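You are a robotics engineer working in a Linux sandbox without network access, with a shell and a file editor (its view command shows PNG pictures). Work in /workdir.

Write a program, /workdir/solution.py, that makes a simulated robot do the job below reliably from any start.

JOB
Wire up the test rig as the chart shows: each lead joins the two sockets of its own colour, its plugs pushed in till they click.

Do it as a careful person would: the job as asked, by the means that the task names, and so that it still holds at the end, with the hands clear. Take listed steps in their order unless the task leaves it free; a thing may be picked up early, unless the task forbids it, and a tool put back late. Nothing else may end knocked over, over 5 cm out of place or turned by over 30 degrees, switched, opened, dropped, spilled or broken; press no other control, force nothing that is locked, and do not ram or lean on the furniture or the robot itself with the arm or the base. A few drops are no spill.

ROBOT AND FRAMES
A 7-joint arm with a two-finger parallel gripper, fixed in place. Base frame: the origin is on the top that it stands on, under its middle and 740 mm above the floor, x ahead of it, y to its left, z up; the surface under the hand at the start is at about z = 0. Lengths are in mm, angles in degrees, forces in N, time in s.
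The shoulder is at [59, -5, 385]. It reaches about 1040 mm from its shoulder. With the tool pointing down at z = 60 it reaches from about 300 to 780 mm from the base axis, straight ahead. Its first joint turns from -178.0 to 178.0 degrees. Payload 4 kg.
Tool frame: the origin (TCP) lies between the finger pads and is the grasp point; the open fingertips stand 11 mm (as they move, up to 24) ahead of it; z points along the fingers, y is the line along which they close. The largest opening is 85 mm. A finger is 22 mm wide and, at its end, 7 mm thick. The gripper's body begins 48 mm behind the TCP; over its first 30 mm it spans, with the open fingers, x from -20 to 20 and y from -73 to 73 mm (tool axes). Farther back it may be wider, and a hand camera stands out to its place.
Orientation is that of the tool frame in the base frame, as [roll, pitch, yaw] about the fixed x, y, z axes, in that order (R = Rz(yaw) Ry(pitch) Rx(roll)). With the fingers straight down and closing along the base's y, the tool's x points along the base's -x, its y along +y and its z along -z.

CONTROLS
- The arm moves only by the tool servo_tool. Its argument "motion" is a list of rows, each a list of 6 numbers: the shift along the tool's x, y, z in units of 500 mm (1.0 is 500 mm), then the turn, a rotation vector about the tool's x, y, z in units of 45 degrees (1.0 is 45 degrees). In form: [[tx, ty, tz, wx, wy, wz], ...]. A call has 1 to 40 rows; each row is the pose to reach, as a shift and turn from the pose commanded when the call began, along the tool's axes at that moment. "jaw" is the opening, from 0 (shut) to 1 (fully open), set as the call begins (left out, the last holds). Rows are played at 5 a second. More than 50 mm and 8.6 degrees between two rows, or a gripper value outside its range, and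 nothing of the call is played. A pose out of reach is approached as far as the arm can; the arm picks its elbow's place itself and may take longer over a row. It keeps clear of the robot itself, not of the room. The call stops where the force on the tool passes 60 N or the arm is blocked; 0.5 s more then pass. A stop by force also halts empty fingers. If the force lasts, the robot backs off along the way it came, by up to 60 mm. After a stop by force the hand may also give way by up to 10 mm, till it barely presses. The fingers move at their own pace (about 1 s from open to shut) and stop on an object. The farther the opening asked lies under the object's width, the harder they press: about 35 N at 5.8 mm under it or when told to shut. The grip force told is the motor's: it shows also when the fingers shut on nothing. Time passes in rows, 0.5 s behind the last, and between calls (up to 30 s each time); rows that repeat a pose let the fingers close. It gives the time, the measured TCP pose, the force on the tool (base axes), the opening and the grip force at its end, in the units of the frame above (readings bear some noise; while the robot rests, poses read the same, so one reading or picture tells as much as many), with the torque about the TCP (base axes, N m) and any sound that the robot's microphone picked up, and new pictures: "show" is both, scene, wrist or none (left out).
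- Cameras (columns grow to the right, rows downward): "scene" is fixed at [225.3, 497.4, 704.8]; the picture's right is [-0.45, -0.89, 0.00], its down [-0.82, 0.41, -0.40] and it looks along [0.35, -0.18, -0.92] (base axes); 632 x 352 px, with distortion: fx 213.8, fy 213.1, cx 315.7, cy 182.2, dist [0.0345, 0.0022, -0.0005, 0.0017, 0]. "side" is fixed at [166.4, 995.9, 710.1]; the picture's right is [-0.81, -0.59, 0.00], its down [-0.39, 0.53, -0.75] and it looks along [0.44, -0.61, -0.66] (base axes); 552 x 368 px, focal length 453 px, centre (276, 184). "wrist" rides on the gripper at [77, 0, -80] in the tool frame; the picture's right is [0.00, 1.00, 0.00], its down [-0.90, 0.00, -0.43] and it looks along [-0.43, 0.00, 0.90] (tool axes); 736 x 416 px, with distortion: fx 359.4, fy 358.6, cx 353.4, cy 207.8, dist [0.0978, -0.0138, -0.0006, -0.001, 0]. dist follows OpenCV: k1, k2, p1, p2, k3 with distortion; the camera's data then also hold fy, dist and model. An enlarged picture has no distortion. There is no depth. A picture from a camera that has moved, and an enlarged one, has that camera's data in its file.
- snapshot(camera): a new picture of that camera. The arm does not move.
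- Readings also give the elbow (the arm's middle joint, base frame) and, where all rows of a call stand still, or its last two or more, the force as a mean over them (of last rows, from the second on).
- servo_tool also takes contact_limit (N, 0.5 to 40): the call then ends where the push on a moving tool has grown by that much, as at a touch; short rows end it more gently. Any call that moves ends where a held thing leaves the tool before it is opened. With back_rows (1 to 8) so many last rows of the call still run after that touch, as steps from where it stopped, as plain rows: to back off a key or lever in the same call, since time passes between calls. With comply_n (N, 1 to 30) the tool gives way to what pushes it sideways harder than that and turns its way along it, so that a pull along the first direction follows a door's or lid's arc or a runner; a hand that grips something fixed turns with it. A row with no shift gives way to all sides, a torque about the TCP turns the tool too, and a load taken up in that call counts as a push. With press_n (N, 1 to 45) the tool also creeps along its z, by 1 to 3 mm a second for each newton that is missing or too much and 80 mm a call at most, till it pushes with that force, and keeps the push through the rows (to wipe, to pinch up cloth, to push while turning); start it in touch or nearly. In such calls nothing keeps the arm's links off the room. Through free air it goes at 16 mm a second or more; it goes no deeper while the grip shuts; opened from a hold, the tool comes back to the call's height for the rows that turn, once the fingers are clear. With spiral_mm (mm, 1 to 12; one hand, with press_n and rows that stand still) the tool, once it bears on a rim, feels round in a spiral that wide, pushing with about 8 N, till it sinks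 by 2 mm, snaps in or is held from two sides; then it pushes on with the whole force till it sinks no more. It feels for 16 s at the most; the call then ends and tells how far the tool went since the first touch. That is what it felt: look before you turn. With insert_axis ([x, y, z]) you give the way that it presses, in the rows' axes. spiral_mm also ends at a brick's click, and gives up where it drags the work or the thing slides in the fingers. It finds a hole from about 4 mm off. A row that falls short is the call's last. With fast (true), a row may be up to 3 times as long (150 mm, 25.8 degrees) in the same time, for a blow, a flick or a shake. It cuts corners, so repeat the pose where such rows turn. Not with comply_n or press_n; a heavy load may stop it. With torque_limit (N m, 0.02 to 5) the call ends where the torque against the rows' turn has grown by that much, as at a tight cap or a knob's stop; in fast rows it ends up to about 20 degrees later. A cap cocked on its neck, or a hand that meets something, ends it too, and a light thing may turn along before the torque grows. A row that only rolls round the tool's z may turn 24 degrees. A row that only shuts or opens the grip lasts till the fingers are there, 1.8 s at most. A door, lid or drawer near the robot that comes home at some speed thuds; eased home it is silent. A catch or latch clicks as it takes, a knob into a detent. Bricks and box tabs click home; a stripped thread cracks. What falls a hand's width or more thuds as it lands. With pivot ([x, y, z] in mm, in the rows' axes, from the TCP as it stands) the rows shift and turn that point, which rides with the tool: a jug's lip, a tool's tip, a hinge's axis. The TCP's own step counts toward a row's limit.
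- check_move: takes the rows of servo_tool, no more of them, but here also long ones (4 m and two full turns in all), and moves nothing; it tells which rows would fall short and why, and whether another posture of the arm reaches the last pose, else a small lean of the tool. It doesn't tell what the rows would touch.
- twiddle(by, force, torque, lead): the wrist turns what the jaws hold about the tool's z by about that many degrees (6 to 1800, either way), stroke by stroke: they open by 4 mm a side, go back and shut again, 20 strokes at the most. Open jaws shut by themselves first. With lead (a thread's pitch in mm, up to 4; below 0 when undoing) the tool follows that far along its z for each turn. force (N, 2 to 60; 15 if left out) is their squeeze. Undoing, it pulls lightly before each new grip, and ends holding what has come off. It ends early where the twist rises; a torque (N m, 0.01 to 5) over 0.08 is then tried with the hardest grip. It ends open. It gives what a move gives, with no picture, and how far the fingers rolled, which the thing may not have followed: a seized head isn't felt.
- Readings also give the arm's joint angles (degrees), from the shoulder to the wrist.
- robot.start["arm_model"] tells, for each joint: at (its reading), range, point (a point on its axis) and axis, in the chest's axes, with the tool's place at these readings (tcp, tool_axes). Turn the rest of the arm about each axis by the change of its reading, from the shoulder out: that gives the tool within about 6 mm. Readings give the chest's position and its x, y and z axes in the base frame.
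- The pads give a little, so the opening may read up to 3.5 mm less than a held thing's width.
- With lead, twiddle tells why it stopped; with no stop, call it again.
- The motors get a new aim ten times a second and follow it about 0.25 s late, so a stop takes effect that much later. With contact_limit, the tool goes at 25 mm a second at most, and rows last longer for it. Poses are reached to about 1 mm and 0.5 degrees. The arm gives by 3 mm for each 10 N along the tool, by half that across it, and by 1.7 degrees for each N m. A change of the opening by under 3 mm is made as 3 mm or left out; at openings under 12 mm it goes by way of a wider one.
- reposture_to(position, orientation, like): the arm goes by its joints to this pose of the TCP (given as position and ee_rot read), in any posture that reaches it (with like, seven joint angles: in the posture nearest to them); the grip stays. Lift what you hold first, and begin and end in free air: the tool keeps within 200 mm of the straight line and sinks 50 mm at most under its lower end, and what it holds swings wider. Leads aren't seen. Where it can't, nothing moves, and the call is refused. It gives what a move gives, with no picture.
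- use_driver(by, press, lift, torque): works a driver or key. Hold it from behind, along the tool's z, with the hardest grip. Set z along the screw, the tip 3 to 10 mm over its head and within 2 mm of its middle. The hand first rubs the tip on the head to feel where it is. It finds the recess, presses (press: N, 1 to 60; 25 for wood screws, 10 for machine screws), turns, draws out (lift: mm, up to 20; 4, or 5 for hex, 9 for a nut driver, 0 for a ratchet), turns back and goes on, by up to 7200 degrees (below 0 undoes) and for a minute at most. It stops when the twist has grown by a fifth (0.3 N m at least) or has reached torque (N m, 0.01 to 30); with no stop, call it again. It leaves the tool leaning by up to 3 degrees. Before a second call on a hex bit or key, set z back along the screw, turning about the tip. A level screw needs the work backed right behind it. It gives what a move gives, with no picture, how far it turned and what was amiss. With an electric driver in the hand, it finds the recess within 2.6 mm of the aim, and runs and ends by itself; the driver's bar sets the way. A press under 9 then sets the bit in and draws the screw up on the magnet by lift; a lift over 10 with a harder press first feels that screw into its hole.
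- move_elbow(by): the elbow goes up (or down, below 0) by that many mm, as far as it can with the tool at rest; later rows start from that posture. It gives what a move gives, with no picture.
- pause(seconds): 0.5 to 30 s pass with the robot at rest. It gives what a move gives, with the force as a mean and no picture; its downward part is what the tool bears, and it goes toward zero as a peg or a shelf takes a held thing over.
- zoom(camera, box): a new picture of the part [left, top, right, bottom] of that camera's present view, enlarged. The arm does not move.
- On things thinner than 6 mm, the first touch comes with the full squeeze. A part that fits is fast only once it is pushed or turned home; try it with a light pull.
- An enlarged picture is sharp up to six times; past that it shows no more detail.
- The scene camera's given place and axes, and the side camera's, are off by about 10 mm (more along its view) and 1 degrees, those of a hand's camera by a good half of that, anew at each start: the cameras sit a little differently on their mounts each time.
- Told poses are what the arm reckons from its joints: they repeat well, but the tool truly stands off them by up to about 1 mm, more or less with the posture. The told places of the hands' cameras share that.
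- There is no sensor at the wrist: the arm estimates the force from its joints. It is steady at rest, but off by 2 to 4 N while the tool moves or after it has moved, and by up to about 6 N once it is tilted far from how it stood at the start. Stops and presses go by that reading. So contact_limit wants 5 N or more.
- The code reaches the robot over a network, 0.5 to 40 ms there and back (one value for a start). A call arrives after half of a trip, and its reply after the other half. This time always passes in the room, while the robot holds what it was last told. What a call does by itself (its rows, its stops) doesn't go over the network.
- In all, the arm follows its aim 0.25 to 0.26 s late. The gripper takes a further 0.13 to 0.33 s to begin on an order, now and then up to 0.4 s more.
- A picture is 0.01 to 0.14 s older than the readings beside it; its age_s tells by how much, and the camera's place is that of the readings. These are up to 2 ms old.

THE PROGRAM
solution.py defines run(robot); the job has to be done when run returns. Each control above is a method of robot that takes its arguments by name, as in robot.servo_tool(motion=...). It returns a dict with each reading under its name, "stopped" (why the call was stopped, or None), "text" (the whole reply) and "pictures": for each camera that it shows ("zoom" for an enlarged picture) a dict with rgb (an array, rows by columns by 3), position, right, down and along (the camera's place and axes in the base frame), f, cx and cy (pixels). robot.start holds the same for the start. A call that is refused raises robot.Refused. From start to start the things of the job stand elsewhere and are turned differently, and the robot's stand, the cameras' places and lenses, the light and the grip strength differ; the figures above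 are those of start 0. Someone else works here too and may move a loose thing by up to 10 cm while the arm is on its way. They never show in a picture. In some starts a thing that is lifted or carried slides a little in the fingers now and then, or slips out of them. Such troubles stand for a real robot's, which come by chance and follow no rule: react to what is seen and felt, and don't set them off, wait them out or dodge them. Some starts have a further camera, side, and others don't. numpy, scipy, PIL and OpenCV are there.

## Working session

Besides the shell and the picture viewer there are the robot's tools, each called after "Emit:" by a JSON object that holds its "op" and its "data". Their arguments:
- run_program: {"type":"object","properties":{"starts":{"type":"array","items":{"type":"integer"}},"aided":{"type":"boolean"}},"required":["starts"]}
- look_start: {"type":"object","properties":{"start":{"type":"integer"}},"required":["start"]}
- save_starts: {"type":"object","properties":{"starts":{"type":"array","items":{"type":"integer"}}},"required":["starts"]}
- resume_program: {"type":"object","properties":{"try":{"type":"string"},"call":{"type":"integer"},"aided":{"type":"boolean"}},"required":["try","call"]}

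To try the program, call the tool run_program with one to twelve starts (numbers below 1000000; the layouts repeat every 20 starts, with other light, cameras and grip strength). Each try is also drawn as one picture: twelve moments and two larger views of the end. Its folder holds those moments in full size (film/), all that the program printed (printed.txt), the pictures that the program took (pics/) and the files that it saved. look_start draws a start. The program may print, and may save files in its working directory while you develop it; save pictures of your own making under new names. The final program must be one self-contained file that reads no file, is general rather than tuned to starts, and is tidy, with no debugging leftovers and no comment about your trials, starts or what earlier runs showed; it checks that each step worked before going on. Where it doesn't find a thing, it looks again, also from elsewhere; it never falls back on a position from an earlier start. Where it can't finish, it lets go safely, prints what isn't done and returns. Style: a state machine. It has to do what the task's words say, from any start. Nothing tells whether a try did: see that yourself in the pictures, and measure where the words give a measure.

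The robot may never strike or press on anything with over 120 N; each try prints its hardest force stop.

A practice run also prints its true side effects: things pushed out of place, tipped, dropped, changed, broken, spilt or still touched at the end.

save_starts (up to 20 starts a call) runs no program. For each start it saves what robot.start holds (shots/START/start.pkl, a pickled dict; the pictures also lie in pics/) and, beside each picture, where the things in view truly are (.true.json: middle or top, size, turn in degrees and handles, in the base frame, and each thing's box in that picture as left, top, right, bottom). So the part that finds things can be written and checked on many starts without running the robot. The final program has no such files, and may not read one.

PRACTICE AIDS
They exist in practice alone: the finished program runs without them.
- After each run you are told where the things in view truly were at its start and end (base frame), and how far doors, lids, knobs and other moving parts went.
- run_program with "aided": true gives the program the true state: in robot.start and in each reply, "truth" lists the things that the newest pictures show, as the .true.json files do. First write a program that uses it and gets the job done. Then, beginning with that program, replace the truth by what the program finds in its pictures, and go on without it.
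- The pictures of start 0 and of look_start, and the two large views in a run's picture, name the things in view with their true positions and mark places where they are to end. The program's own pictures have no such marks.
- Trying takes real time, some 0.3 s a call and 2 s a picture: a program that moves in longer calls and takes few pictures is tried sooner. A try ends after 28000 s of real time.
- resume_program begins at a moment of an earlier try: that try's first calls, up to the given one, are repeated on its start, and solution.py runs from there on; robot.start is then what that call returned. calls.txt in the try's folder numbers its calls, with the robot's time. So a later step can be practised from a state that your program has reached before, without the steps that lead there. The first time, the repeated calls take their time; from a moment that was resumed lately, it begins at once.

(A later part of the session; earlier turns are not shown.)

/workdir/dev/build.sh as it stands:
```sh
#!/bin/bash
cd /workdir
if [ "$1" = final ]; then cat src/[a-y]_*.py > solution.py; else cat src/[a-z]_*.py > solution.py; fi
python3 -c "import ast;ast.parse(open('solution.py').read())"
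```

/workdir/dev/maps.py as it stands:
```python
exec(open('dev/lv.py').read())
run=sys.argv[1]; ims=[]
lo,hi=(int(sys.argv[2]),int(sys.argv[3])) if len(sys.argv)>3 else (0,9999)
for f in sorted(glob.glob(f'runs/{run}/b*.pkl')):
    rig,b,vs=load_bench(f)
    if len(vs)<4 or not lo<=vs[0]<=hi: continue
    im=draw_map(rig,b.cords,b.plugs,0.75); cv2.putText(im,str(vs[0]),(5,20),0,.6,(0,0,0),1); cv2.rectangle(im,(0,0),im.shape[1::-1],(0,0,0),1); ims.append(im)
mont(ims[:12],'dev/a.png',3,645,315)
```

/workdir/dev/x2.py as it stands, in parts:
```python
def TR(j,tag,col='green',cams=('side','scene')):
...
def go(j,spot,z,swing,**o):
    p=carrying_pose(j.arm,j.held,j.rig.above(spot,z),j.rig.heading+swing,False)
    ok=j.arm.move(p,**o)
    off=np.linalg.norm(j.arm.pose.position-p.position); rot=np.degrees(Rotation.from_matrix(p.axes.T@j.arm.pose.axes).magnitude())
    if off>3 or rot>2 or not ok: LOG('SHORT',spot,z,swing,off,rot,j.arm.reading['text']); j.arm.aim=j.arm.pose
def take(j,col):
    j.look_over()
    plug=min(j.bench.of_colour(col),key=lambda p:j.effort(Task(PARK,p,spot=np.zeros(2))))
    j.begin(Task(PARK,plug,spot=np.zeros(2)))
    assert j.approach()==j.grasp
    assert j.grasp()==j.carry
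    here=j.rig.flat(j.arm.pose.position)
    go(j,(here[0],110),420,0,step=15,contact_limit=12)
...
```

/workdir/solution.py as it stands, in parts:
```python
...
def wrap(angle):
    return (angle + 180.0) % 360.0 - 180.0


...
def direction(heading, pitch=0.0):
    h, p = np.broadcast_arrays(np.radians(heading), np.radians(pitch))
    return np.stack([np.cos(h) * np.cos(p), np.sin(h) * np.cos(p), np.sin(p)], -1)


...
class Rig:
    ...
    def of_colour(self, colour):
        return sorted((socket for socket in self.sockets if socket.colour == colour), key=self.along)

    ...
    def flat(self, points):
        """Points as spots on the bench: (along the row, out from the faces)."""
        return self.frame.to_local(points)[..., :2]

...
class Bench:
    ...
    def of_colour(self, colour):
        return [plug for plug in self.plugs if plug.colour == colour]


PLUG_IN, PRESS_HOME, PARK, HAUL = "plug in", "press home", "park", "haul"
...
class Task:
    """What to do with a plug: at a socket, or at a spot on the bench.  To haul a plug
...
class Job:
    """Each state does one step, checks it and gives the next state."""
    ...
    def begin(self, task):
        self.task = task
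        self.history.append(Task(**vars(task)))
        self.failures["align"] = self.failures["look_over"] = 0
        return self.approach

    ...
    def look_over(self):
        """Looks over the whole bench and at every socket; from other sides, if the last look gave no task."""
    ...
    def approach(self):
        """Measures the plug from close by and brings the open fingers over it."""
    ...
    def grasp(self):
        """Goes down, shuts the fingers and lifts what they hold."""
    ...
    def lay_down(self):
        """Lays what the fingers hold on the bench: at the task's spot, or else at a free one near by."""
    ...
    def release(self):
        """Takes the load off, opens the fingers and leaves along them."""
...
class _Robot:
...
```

Emit:
{"op": "run_program", "data": {"starts": [18], "aided": true}}

```text
start 18: the program ran to its end; ended at 692 s after 364 calls; force stops 0; side effects: none; picture: runs/016_start18/film.png
truly, at the start (base frame, mm): blue lead middle [112.0, 453.0, 3.0]; blue plug middle [181.0, 373.0, 6.0], turned -158.0 degrees; blue plug middle [117.0, 348.0, 6.0], turned -158.0 degrees; red lead middle [538.0, 493.0, 3.0]; red plug middle [537.0, 388.0, 6.0], turned 160.0 degrees; red plug middle [472.0, 412.0, 6.0], turned 160.0 degrees; yellow lead middle [695.0, 462.0, 3.0]; yellow plug middle [684.0, 358.0, 6.0], turned 155.0 degrees; yellow plug middle [622.0, 387.0, 6.0], turned 155.0 degrees; green lead middle [306.0, 503.0, 3.0]; green plug middle [377.0, 425.0, 6.0], turned -157.0 degrees; green plug middle [313.0, 398.0, 6.0], turned -157.0 degrees; wiring chart middle [456.0, 91.0, 133.0], turned 178.0 degrees
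truly, at the end (base frame, mm): blue lead middle [565.0, 494.0, 4.0]; blue plug middle [720.0, 432.0, 6.0], turned -106.0 degrees; blue plug middle [408.0, 435.0, 6.0], turned 106.0 degrees; red lead middle [551.0, 333.0, 4.0]; red plug middle [407.0, 411.0, 6.0], turned 55.0 degrees; red plug middle [719.0, 377.0, 8.0], turned -79.0 degrees; yellow lead middle [695.0, 462.0, 3.0]; yellow plug middle [685.0, 355.0, 6.0], turned 157.0 degrees; yellow plug middle [622.0, 387.0, 6.0], turned 155.0 degrees; green lead middle [318.0, 438.0, 4.0]; green plug middle [215.0, 434.0, 8.0], turned 78.0 degrees; green plug middle [234.0, 450.0, 8.0], turned 105.0 degrees; wiring chart middle [456.0, 91.0, 133.0], turned 178.0 degrees
```

```bash
cd /workdir && grep -v "bench\|seats\|plan_grip" runs/016_start18/log.txt | cut -c1-600; python3 dev/maps.py 016_start18 20 400
```

```text
     calibrate mount [-3.1 -0.3 -6.4 -0.4 -0.2 -0.6] at [420.  299.4   0. ] 90.01 r[66.   0.  39.9] r[159.9   0.   39.9] g[-22.1  -0.   40. ] b[21.8  0.  39.9] b[260.  -0.  40.] y[-66.2  -0.   39.9] y[-160.1    0.    39.9] g[-260.   -0.   40.]
time: 201.6
position: [314.2, 409.2, 456.8]
ee_rot: [171.4, 27.2, 85.4]
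contact_force: [1.0, 0.3, -2.5]
moment: [-0.23, 0.09, -0.17]
grip_width: 12.3
gripper_force: 34.4
joint angles: [70.5, 41.9, 6.6, 42.4, 14.7, 117.7, 27.1]
elbow: [159.0, 262.9, 698.0]
out of reach, approached as far as the arm can: row 6 (row 6: joint 6 at its end (1 is at the shoulder); short by 4.0 mm and 7.0 degrees)
joints allow a turn about the tool's z of: [220.0, -150.0]
chest position: [-0.1, 0.1, 384.8]
chest axes: [[1.0, 0.0, 0.0], [0.0, 1.0, 0.0], [0.0, 0.0, 1.0]]
mode 0 L [-60. 130.] dc 185.0 swing -78 t 216.2 g[-65.  128.6   6. ]y74t91
mode 0 L [-140.  170.] dc 250.0 swing -61 t 229.7 g[-113.    41.6    6. ]y37t91
mode 0 L [-100.  170.] dc 225.0 swing -66 t 243.5 g[-61.  138.6   6. ]y83t91
mode 0 L [-180.  190.] dc 280.0 swing -47 t 256.1 g[-141.   157.6    6. ]y61t91
mode 0 L [-100.  100.] dc 205.0 swing -84 t 270.6 g[-72.   36.6   6. ]y56t91
mode 1 L [-60. 130.] dc 185.0 swing -103 t 286.1 g[-77.  132.6   6. ]y72t91
mode 1 L [-140.  170.] dc 250.0 swing -117 t 301.9 g[-141.    54.6    6. ]y30t91
mode 1 L [-100.  170.] dc 225.0 swing -105 t 317.2 g[-84.   97.6   6. ]y60t91
mode 1 L [-180.  190.] dc 280.0 swing -127 t 333.2 g[-217.    71.6    6. ]y1t91
mode 1 L [-100.  100.] dc 205.0 swing -118 t 349.2 g[-100.   101.6    6. ]y56t91
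mode 2 L [-60. 130.] dc 185.0 swing -60 t 363.5 g[-104.   128.6    6. ]y72t91
mode 2 L [-140.  170.] dc 250.0 swing -60 t 377.8 g[-175.   158.6    6. ]y59t91 g[-300.    20.6   53. ]y-2t100
mode 2 L [-100.  170.] dc 225.0 swing -60 t 392.1 g[-146.   149.6    6. ]y62t91 g[-300.    18.6   53. ]y-3t103
mode 2 L [-180.  190.] dc 280.0 swing -60 t 406.5 g[-197.   157.6    6. ]y58t91 g[-300.    16.6   54. ]y-3t108
mode 2 L [-100.  100.] dc 205.0 swing -60 t 421.0 g[-153.    79.6    6. ]y48t91 g[-300.    10.6   55. ]y-3t107
     call 216 stop: None | heard thud F[0.1, -2.3, -1.3] w22.0 at [-195.1  110.3  439.4]
drop -90 t 427.9 g[-151.   100.6    6. ]y15t91 g[-244.   121.6    8. ]y6t83
     call 243 stop: None | heard thud F[1.4, -0.7, -0.7] w22.0 at [-195.2  112.5  437.5]
drop -60 t 477.8 g[-136.   141.6    7. ]y-160t89 g[-120.   160.6    7. ]y-145t86
     call 272 stop: None | heard thud, thud F[0.7, -1.0, -0.7] w22.0 at [-199.7   87.   437.3]
drop 0 t 530.1 g[-171.   175.6    8. ]y-140t85 g[-206.   175.6    9. ]y-96t79
     call 299 stop: None | heard thud F[0.7, -0.6, 0.2] w22.0 at [-195.9  110.1  437.8]
drop -90 t 581.0 g[-137.   103.6    7. ]y2t87 g[-163.   107.6    8. ]y24t84
     call 326 stop: None | heard thud F[0.9, -1.2, -0.5] w22.0 at [-195.2  113.3  437. ]
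drop -60 t 631.5 g[-151.   141.6    7. ]y20t86 g[-158.   122.6    8. ]y41t85
     call 353 stop: None | heard thud F[0.9, -3.2, -1.9] w22.0 at [-200.5   89.1  438.1]
drop 0 t 681.7 g[-205.   134.6    8. ]y-102t86 g[-186.   150.6    8. ]y-75t85
```

View /workdir/dev/a.png

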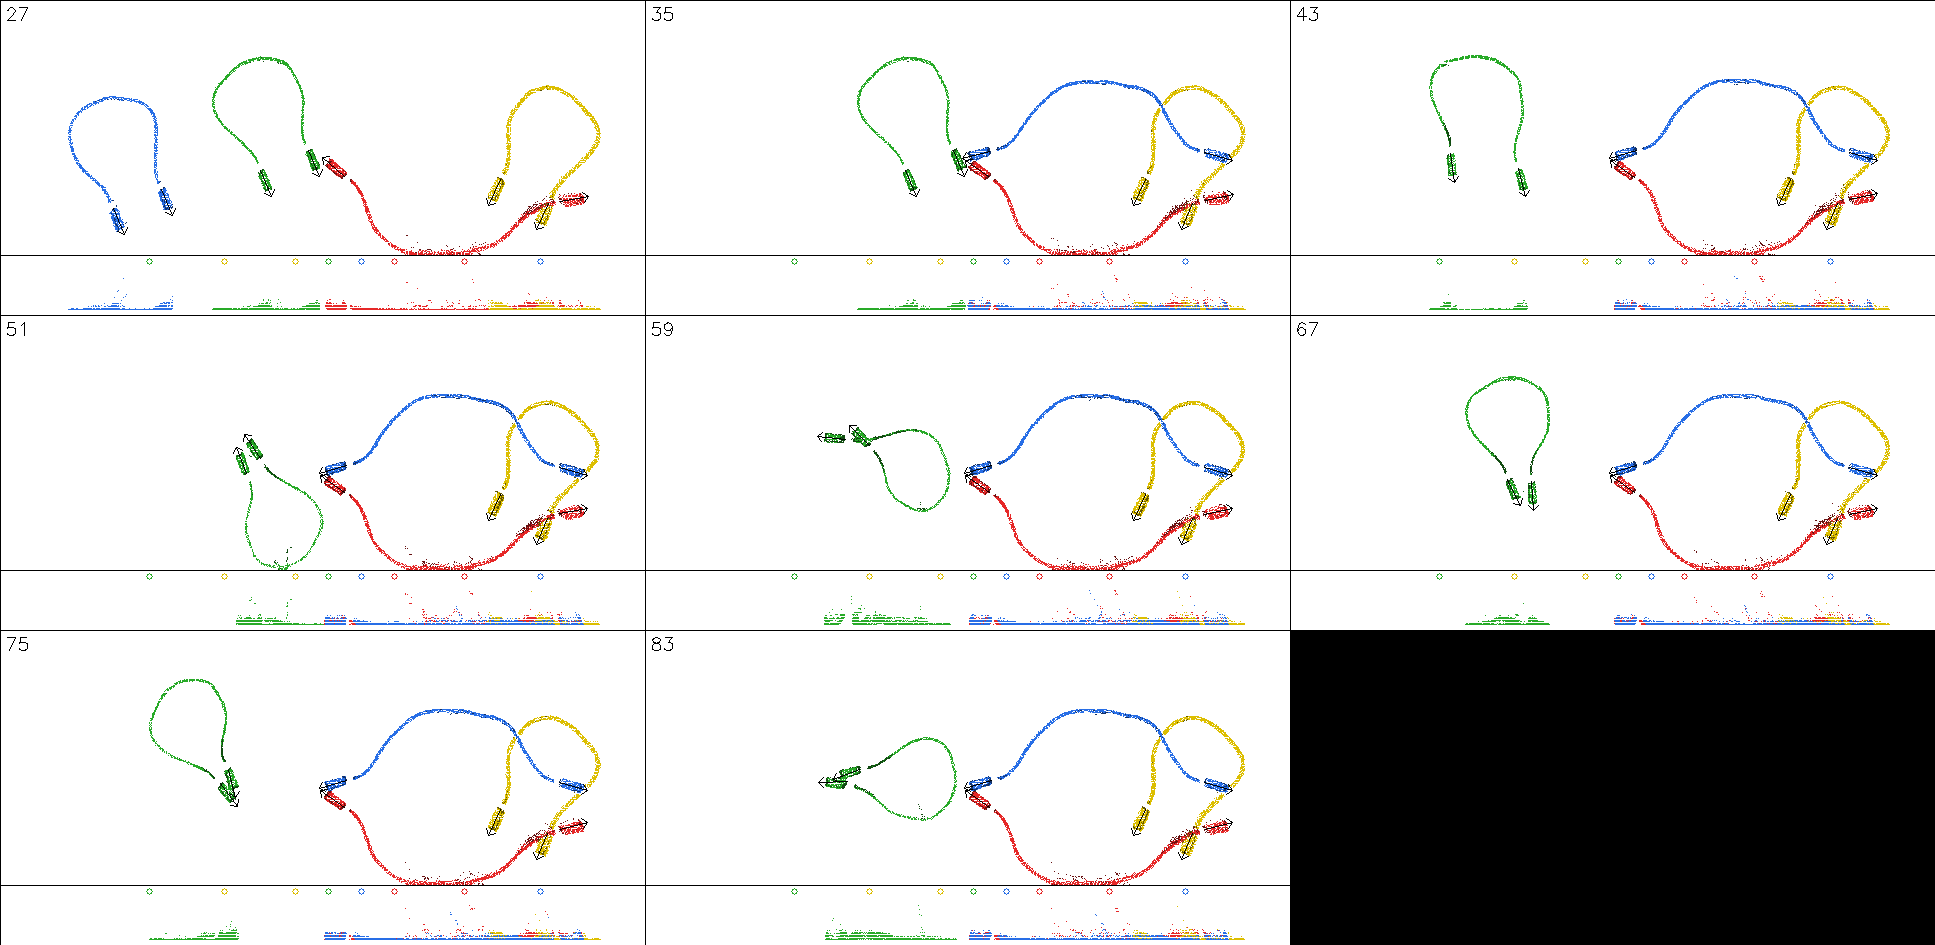

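```bash
cd /workdir && python3 - <<'E'
s=open('dev/x2.py').read()
s=s[:s.index('def take')]
s+='''
def take(j,col,side):
    j.look_over()
    plug=sorted(j.bench.of_colour(col),key=j.rig.along)[side]
    j.begin(Task(PARK,plug,spot=np.zeros(2)))
    assert j.approach()==j.grasp
    assert j.grasp()==j.carry
    here=j.rig.flat(j.arm.pose.position)
    go(j,(here[0],110),420,0,step=15,contact_limit=12)
def run(robot):
    j=_J[0]=Job(_Robot(robot)); state=j.locate
    while state!=j.look_over: state=state()
    arm,rig=j.arm,j.rig
    for col,d in (('red',110),('blue',130)):
        take(j,col,1)
        go(j,(150,d),420,60,step=30); go(j,(150,d),360,60,step=30); go(j,(300,d),220,60,step=20); go(j,(300,d),62,30,step=20)
        j.lay_down(); j.release()
    take(j,'green',0)
    s0=-300
    for swing in (0,-45,-80):
     for far in (150,230):
      for T in ((160,180),(200,150),(280,170)):
        T=np.array((s0+T[0],T[1]),float)
        H=T-75*direction(swing+90)[:2]
        go(j,rig.flat(arm.pose.position),420,wrap(arm.heading-rig.heading),step=40)
        go(j,H,420,swing,step=30,rest=5); go(j,H,365,swing,step=15,rest=2)
        if T[0]-s0==160: TR(j,f'  touch T {T}')
        go(j,H-(far*.6,0),300,swing,step=20)
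        go(j,H-(far,0),220,swing,step=20)
        if T[0]-s0==160: TR(j,f'  mid')
        go(j,(s0,80),90,0,step=20)
        go(j,(s0,30),50,0,step=15,rest=2)
        TR(j,f'swing {swing} far {far} T {T}')
    j.look_over()
'''
open('dev/x3.py','w').write(s)
E
dev/build.sh && cat dev/x3.py >> solution.py
```

```text
(no output)
```

Emit:
{"op": "run_program", "data": {"starts": [5], "aided": true}}

```text
start 5: the program ran to its end; ended at 458 s after 270 calls; force stops 0; side effects: none; picture: runs/017_start5/film.png
truly, at the start (base frame, mm): blue lead middle [117.0, 502.0, 3.0]; blue plug middle [162.0, 408.0, 6.0], turned -174.0 degrees; blue plug middle [93.0, 400.0, 6.0], turned -174.0 degrees; red lead middle [433.0, 509.0, 3.0]; red plug middle [454.0, 406.0, 6.0], turned 172.0 degrees; red plug middle [386.0, 415.0, 6.0], turned 172.0 degrees; yellow lead middle [585.0, 492.0, 3.0]; yellow plug middle [626.0, 395.0, 6.0], turned -176.0 degrees; yellow plug middle [557.0, 391.0, 6.0], turned -176.0 degrees; green lead middle [248.0, 447.0, 3.0]; green plug middle [282.0, 347.0, 6.0], turned 179.0 degrees; green plug middle [212.0, 348.0, 6.0], turned 179.0 degrees; scrap tray middle [-310.0, 439.0, 15.0], turned 180.0 degrees
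truly, at the end (base frame, mm): blue lead middle [593.0, 540.0, 1.0]; blue plug middle [673.0, 433.0, 7.0], turned -155.0 degrees; blue plug middle [479.0, 464.0, 6.0], turned 133.0 degrees; red lead middle [596.0, 522.0, 2.0]; red plug middle [668.0, 409.0, 7.0], turned -158.0 degrees; red plug middle [483.0, 450.0, 6.0], turned 134.0 degrees; yellow lead middle [584.0, 492.0, 3.0]; yellow plug middle [626.0, 395.0, 6.0], turned -176.0 degrees; yellow plug middle [557.0, 391.0, 6.0], turned -176.0 degrees; green lead middle [127.0, 457.0, 3.0]; green plug middle [271.0, 454.0, 6.0], turned -99.0 degrees; green plug middle [123.0, 335.0, 8.0], turned -159.0 degrees; wiring chart middle [403.0, 61.0, 133.0], turned -177.0 degrees
```

```bash
cd /workdir && grep -v "bench\|seats\|plan_grip\|calibrate" runs/017_start5/log.txt | cut -c1-300
```

```text
     call 81 stop: stopped in row 11: LIMIT | heard None F[0.3, 1.0, 0.4] w12.3 at [296.9 134.2  36.6]
  touch T [-140.  180.] t 177.2 g[-141.6  181.6   24. ]y-178t4
  mid t 180.5 g[-167.6  183.6   12. ]y133t64
swing 0 far 150 T [-140.  180.] t 184.4 g[-173.6  177.6    6. ]y67t91
swing 0 far 150 T [-100.  150.] t 198.8 g[-135.5  144.6    6. ]y64t91
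swing 0 far 150 T [-20. 170.] t 214.9 g[-74.5 155.6   6. ]y79t91
  touch T [-140.  180.] t 222.4 g[-141.5  175.6   24. ]y-175t6
  mid t 226.5 g[-198.6  178.6   12. ]y137t64
swing 0 far 230 T [-140.  180.] t 230.7 g[-206.5  173.6    6. ]y59t91
swing 0 far 230 T [-100.  150.] t 246.1 g[-170.5  147.6    6. ]y55t91
swing 0 far 230 T [-20. 170.] t 262.2 g[-88.5 160.6   6. ]y81t91
  touch T [-140.  180.] t 269.4 g[-144.5  173.6   24. ]y137t6
  mid t 272.9 g[-167.6  182.6   12. ]y114t65
swing -45 far 150 T [-140.  180.] t 277.0 g[-171.5  174.6    6. ]y66t91
swing -45 far 150 T [-100.  150.] t 291.2 g[-124.5  151.6    6. ]y69t91
swing -45 far 150 T [-20. 170.] t 306.2 g[-76.5 160.6   6. ]y79t91
  touch T [-140.  180.] t 313.2 g[-133.6  180.6   24. ]y138t2
  mid t 317.4 g[-197.6  182.6   12. ]y130t64
swing -45 far 230 T [-140.  180.] t 321.9 g[-204.6  176.6    6. ]y60t91
swing -45 far 230 T [-100.  150.] t 337.1 g[-161.5  139.6    6. ]y53t91
swing -45 far 230 T [-20. 170.] t 352.8 g[-86.5 162.6   6. ]y82t91
  touch T [-140.  180.] t 360.6 g[-138.6  184.6   24. ]y104t4
  mid t 363.9 g[-158.6  192.6   12. ]y119t65
swing -80 far 150 T [-140.  180.] t 368.4 g[-162.6  184.6    6. ]y70t91
swing -80 far 150 T [-100.  150.] t 384.0 g[-118.5  156.6    6. ]y71t91
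swing -80 far 150 T [-20. 170.] t 400.0 g[-76.5 116.6   6. ]y67t91
  touch T [-140.  180.] t 407.8 g[-133.6  187.6   24. ]y105t4
  mid t 412.1 g[-185.6  187.6   12. ]y125t64
swing -80 far 230 T [-140.  180.] t 416.8 g[-191.6  181.6    6. ]y62t91
swing -80 far 230 T [-100.  150.] t 433.2 g[-152.5  155.6    6. ]y61t91
swing -80 far 230 T [-20. 170.] t 449.9 g[-72.5 166.6   6. ]y84t91
     call 263 stop: None | heard thud F[-0.5, 0.6, -1.3] w85.1 at [-219.4  137.5  227.6]
```

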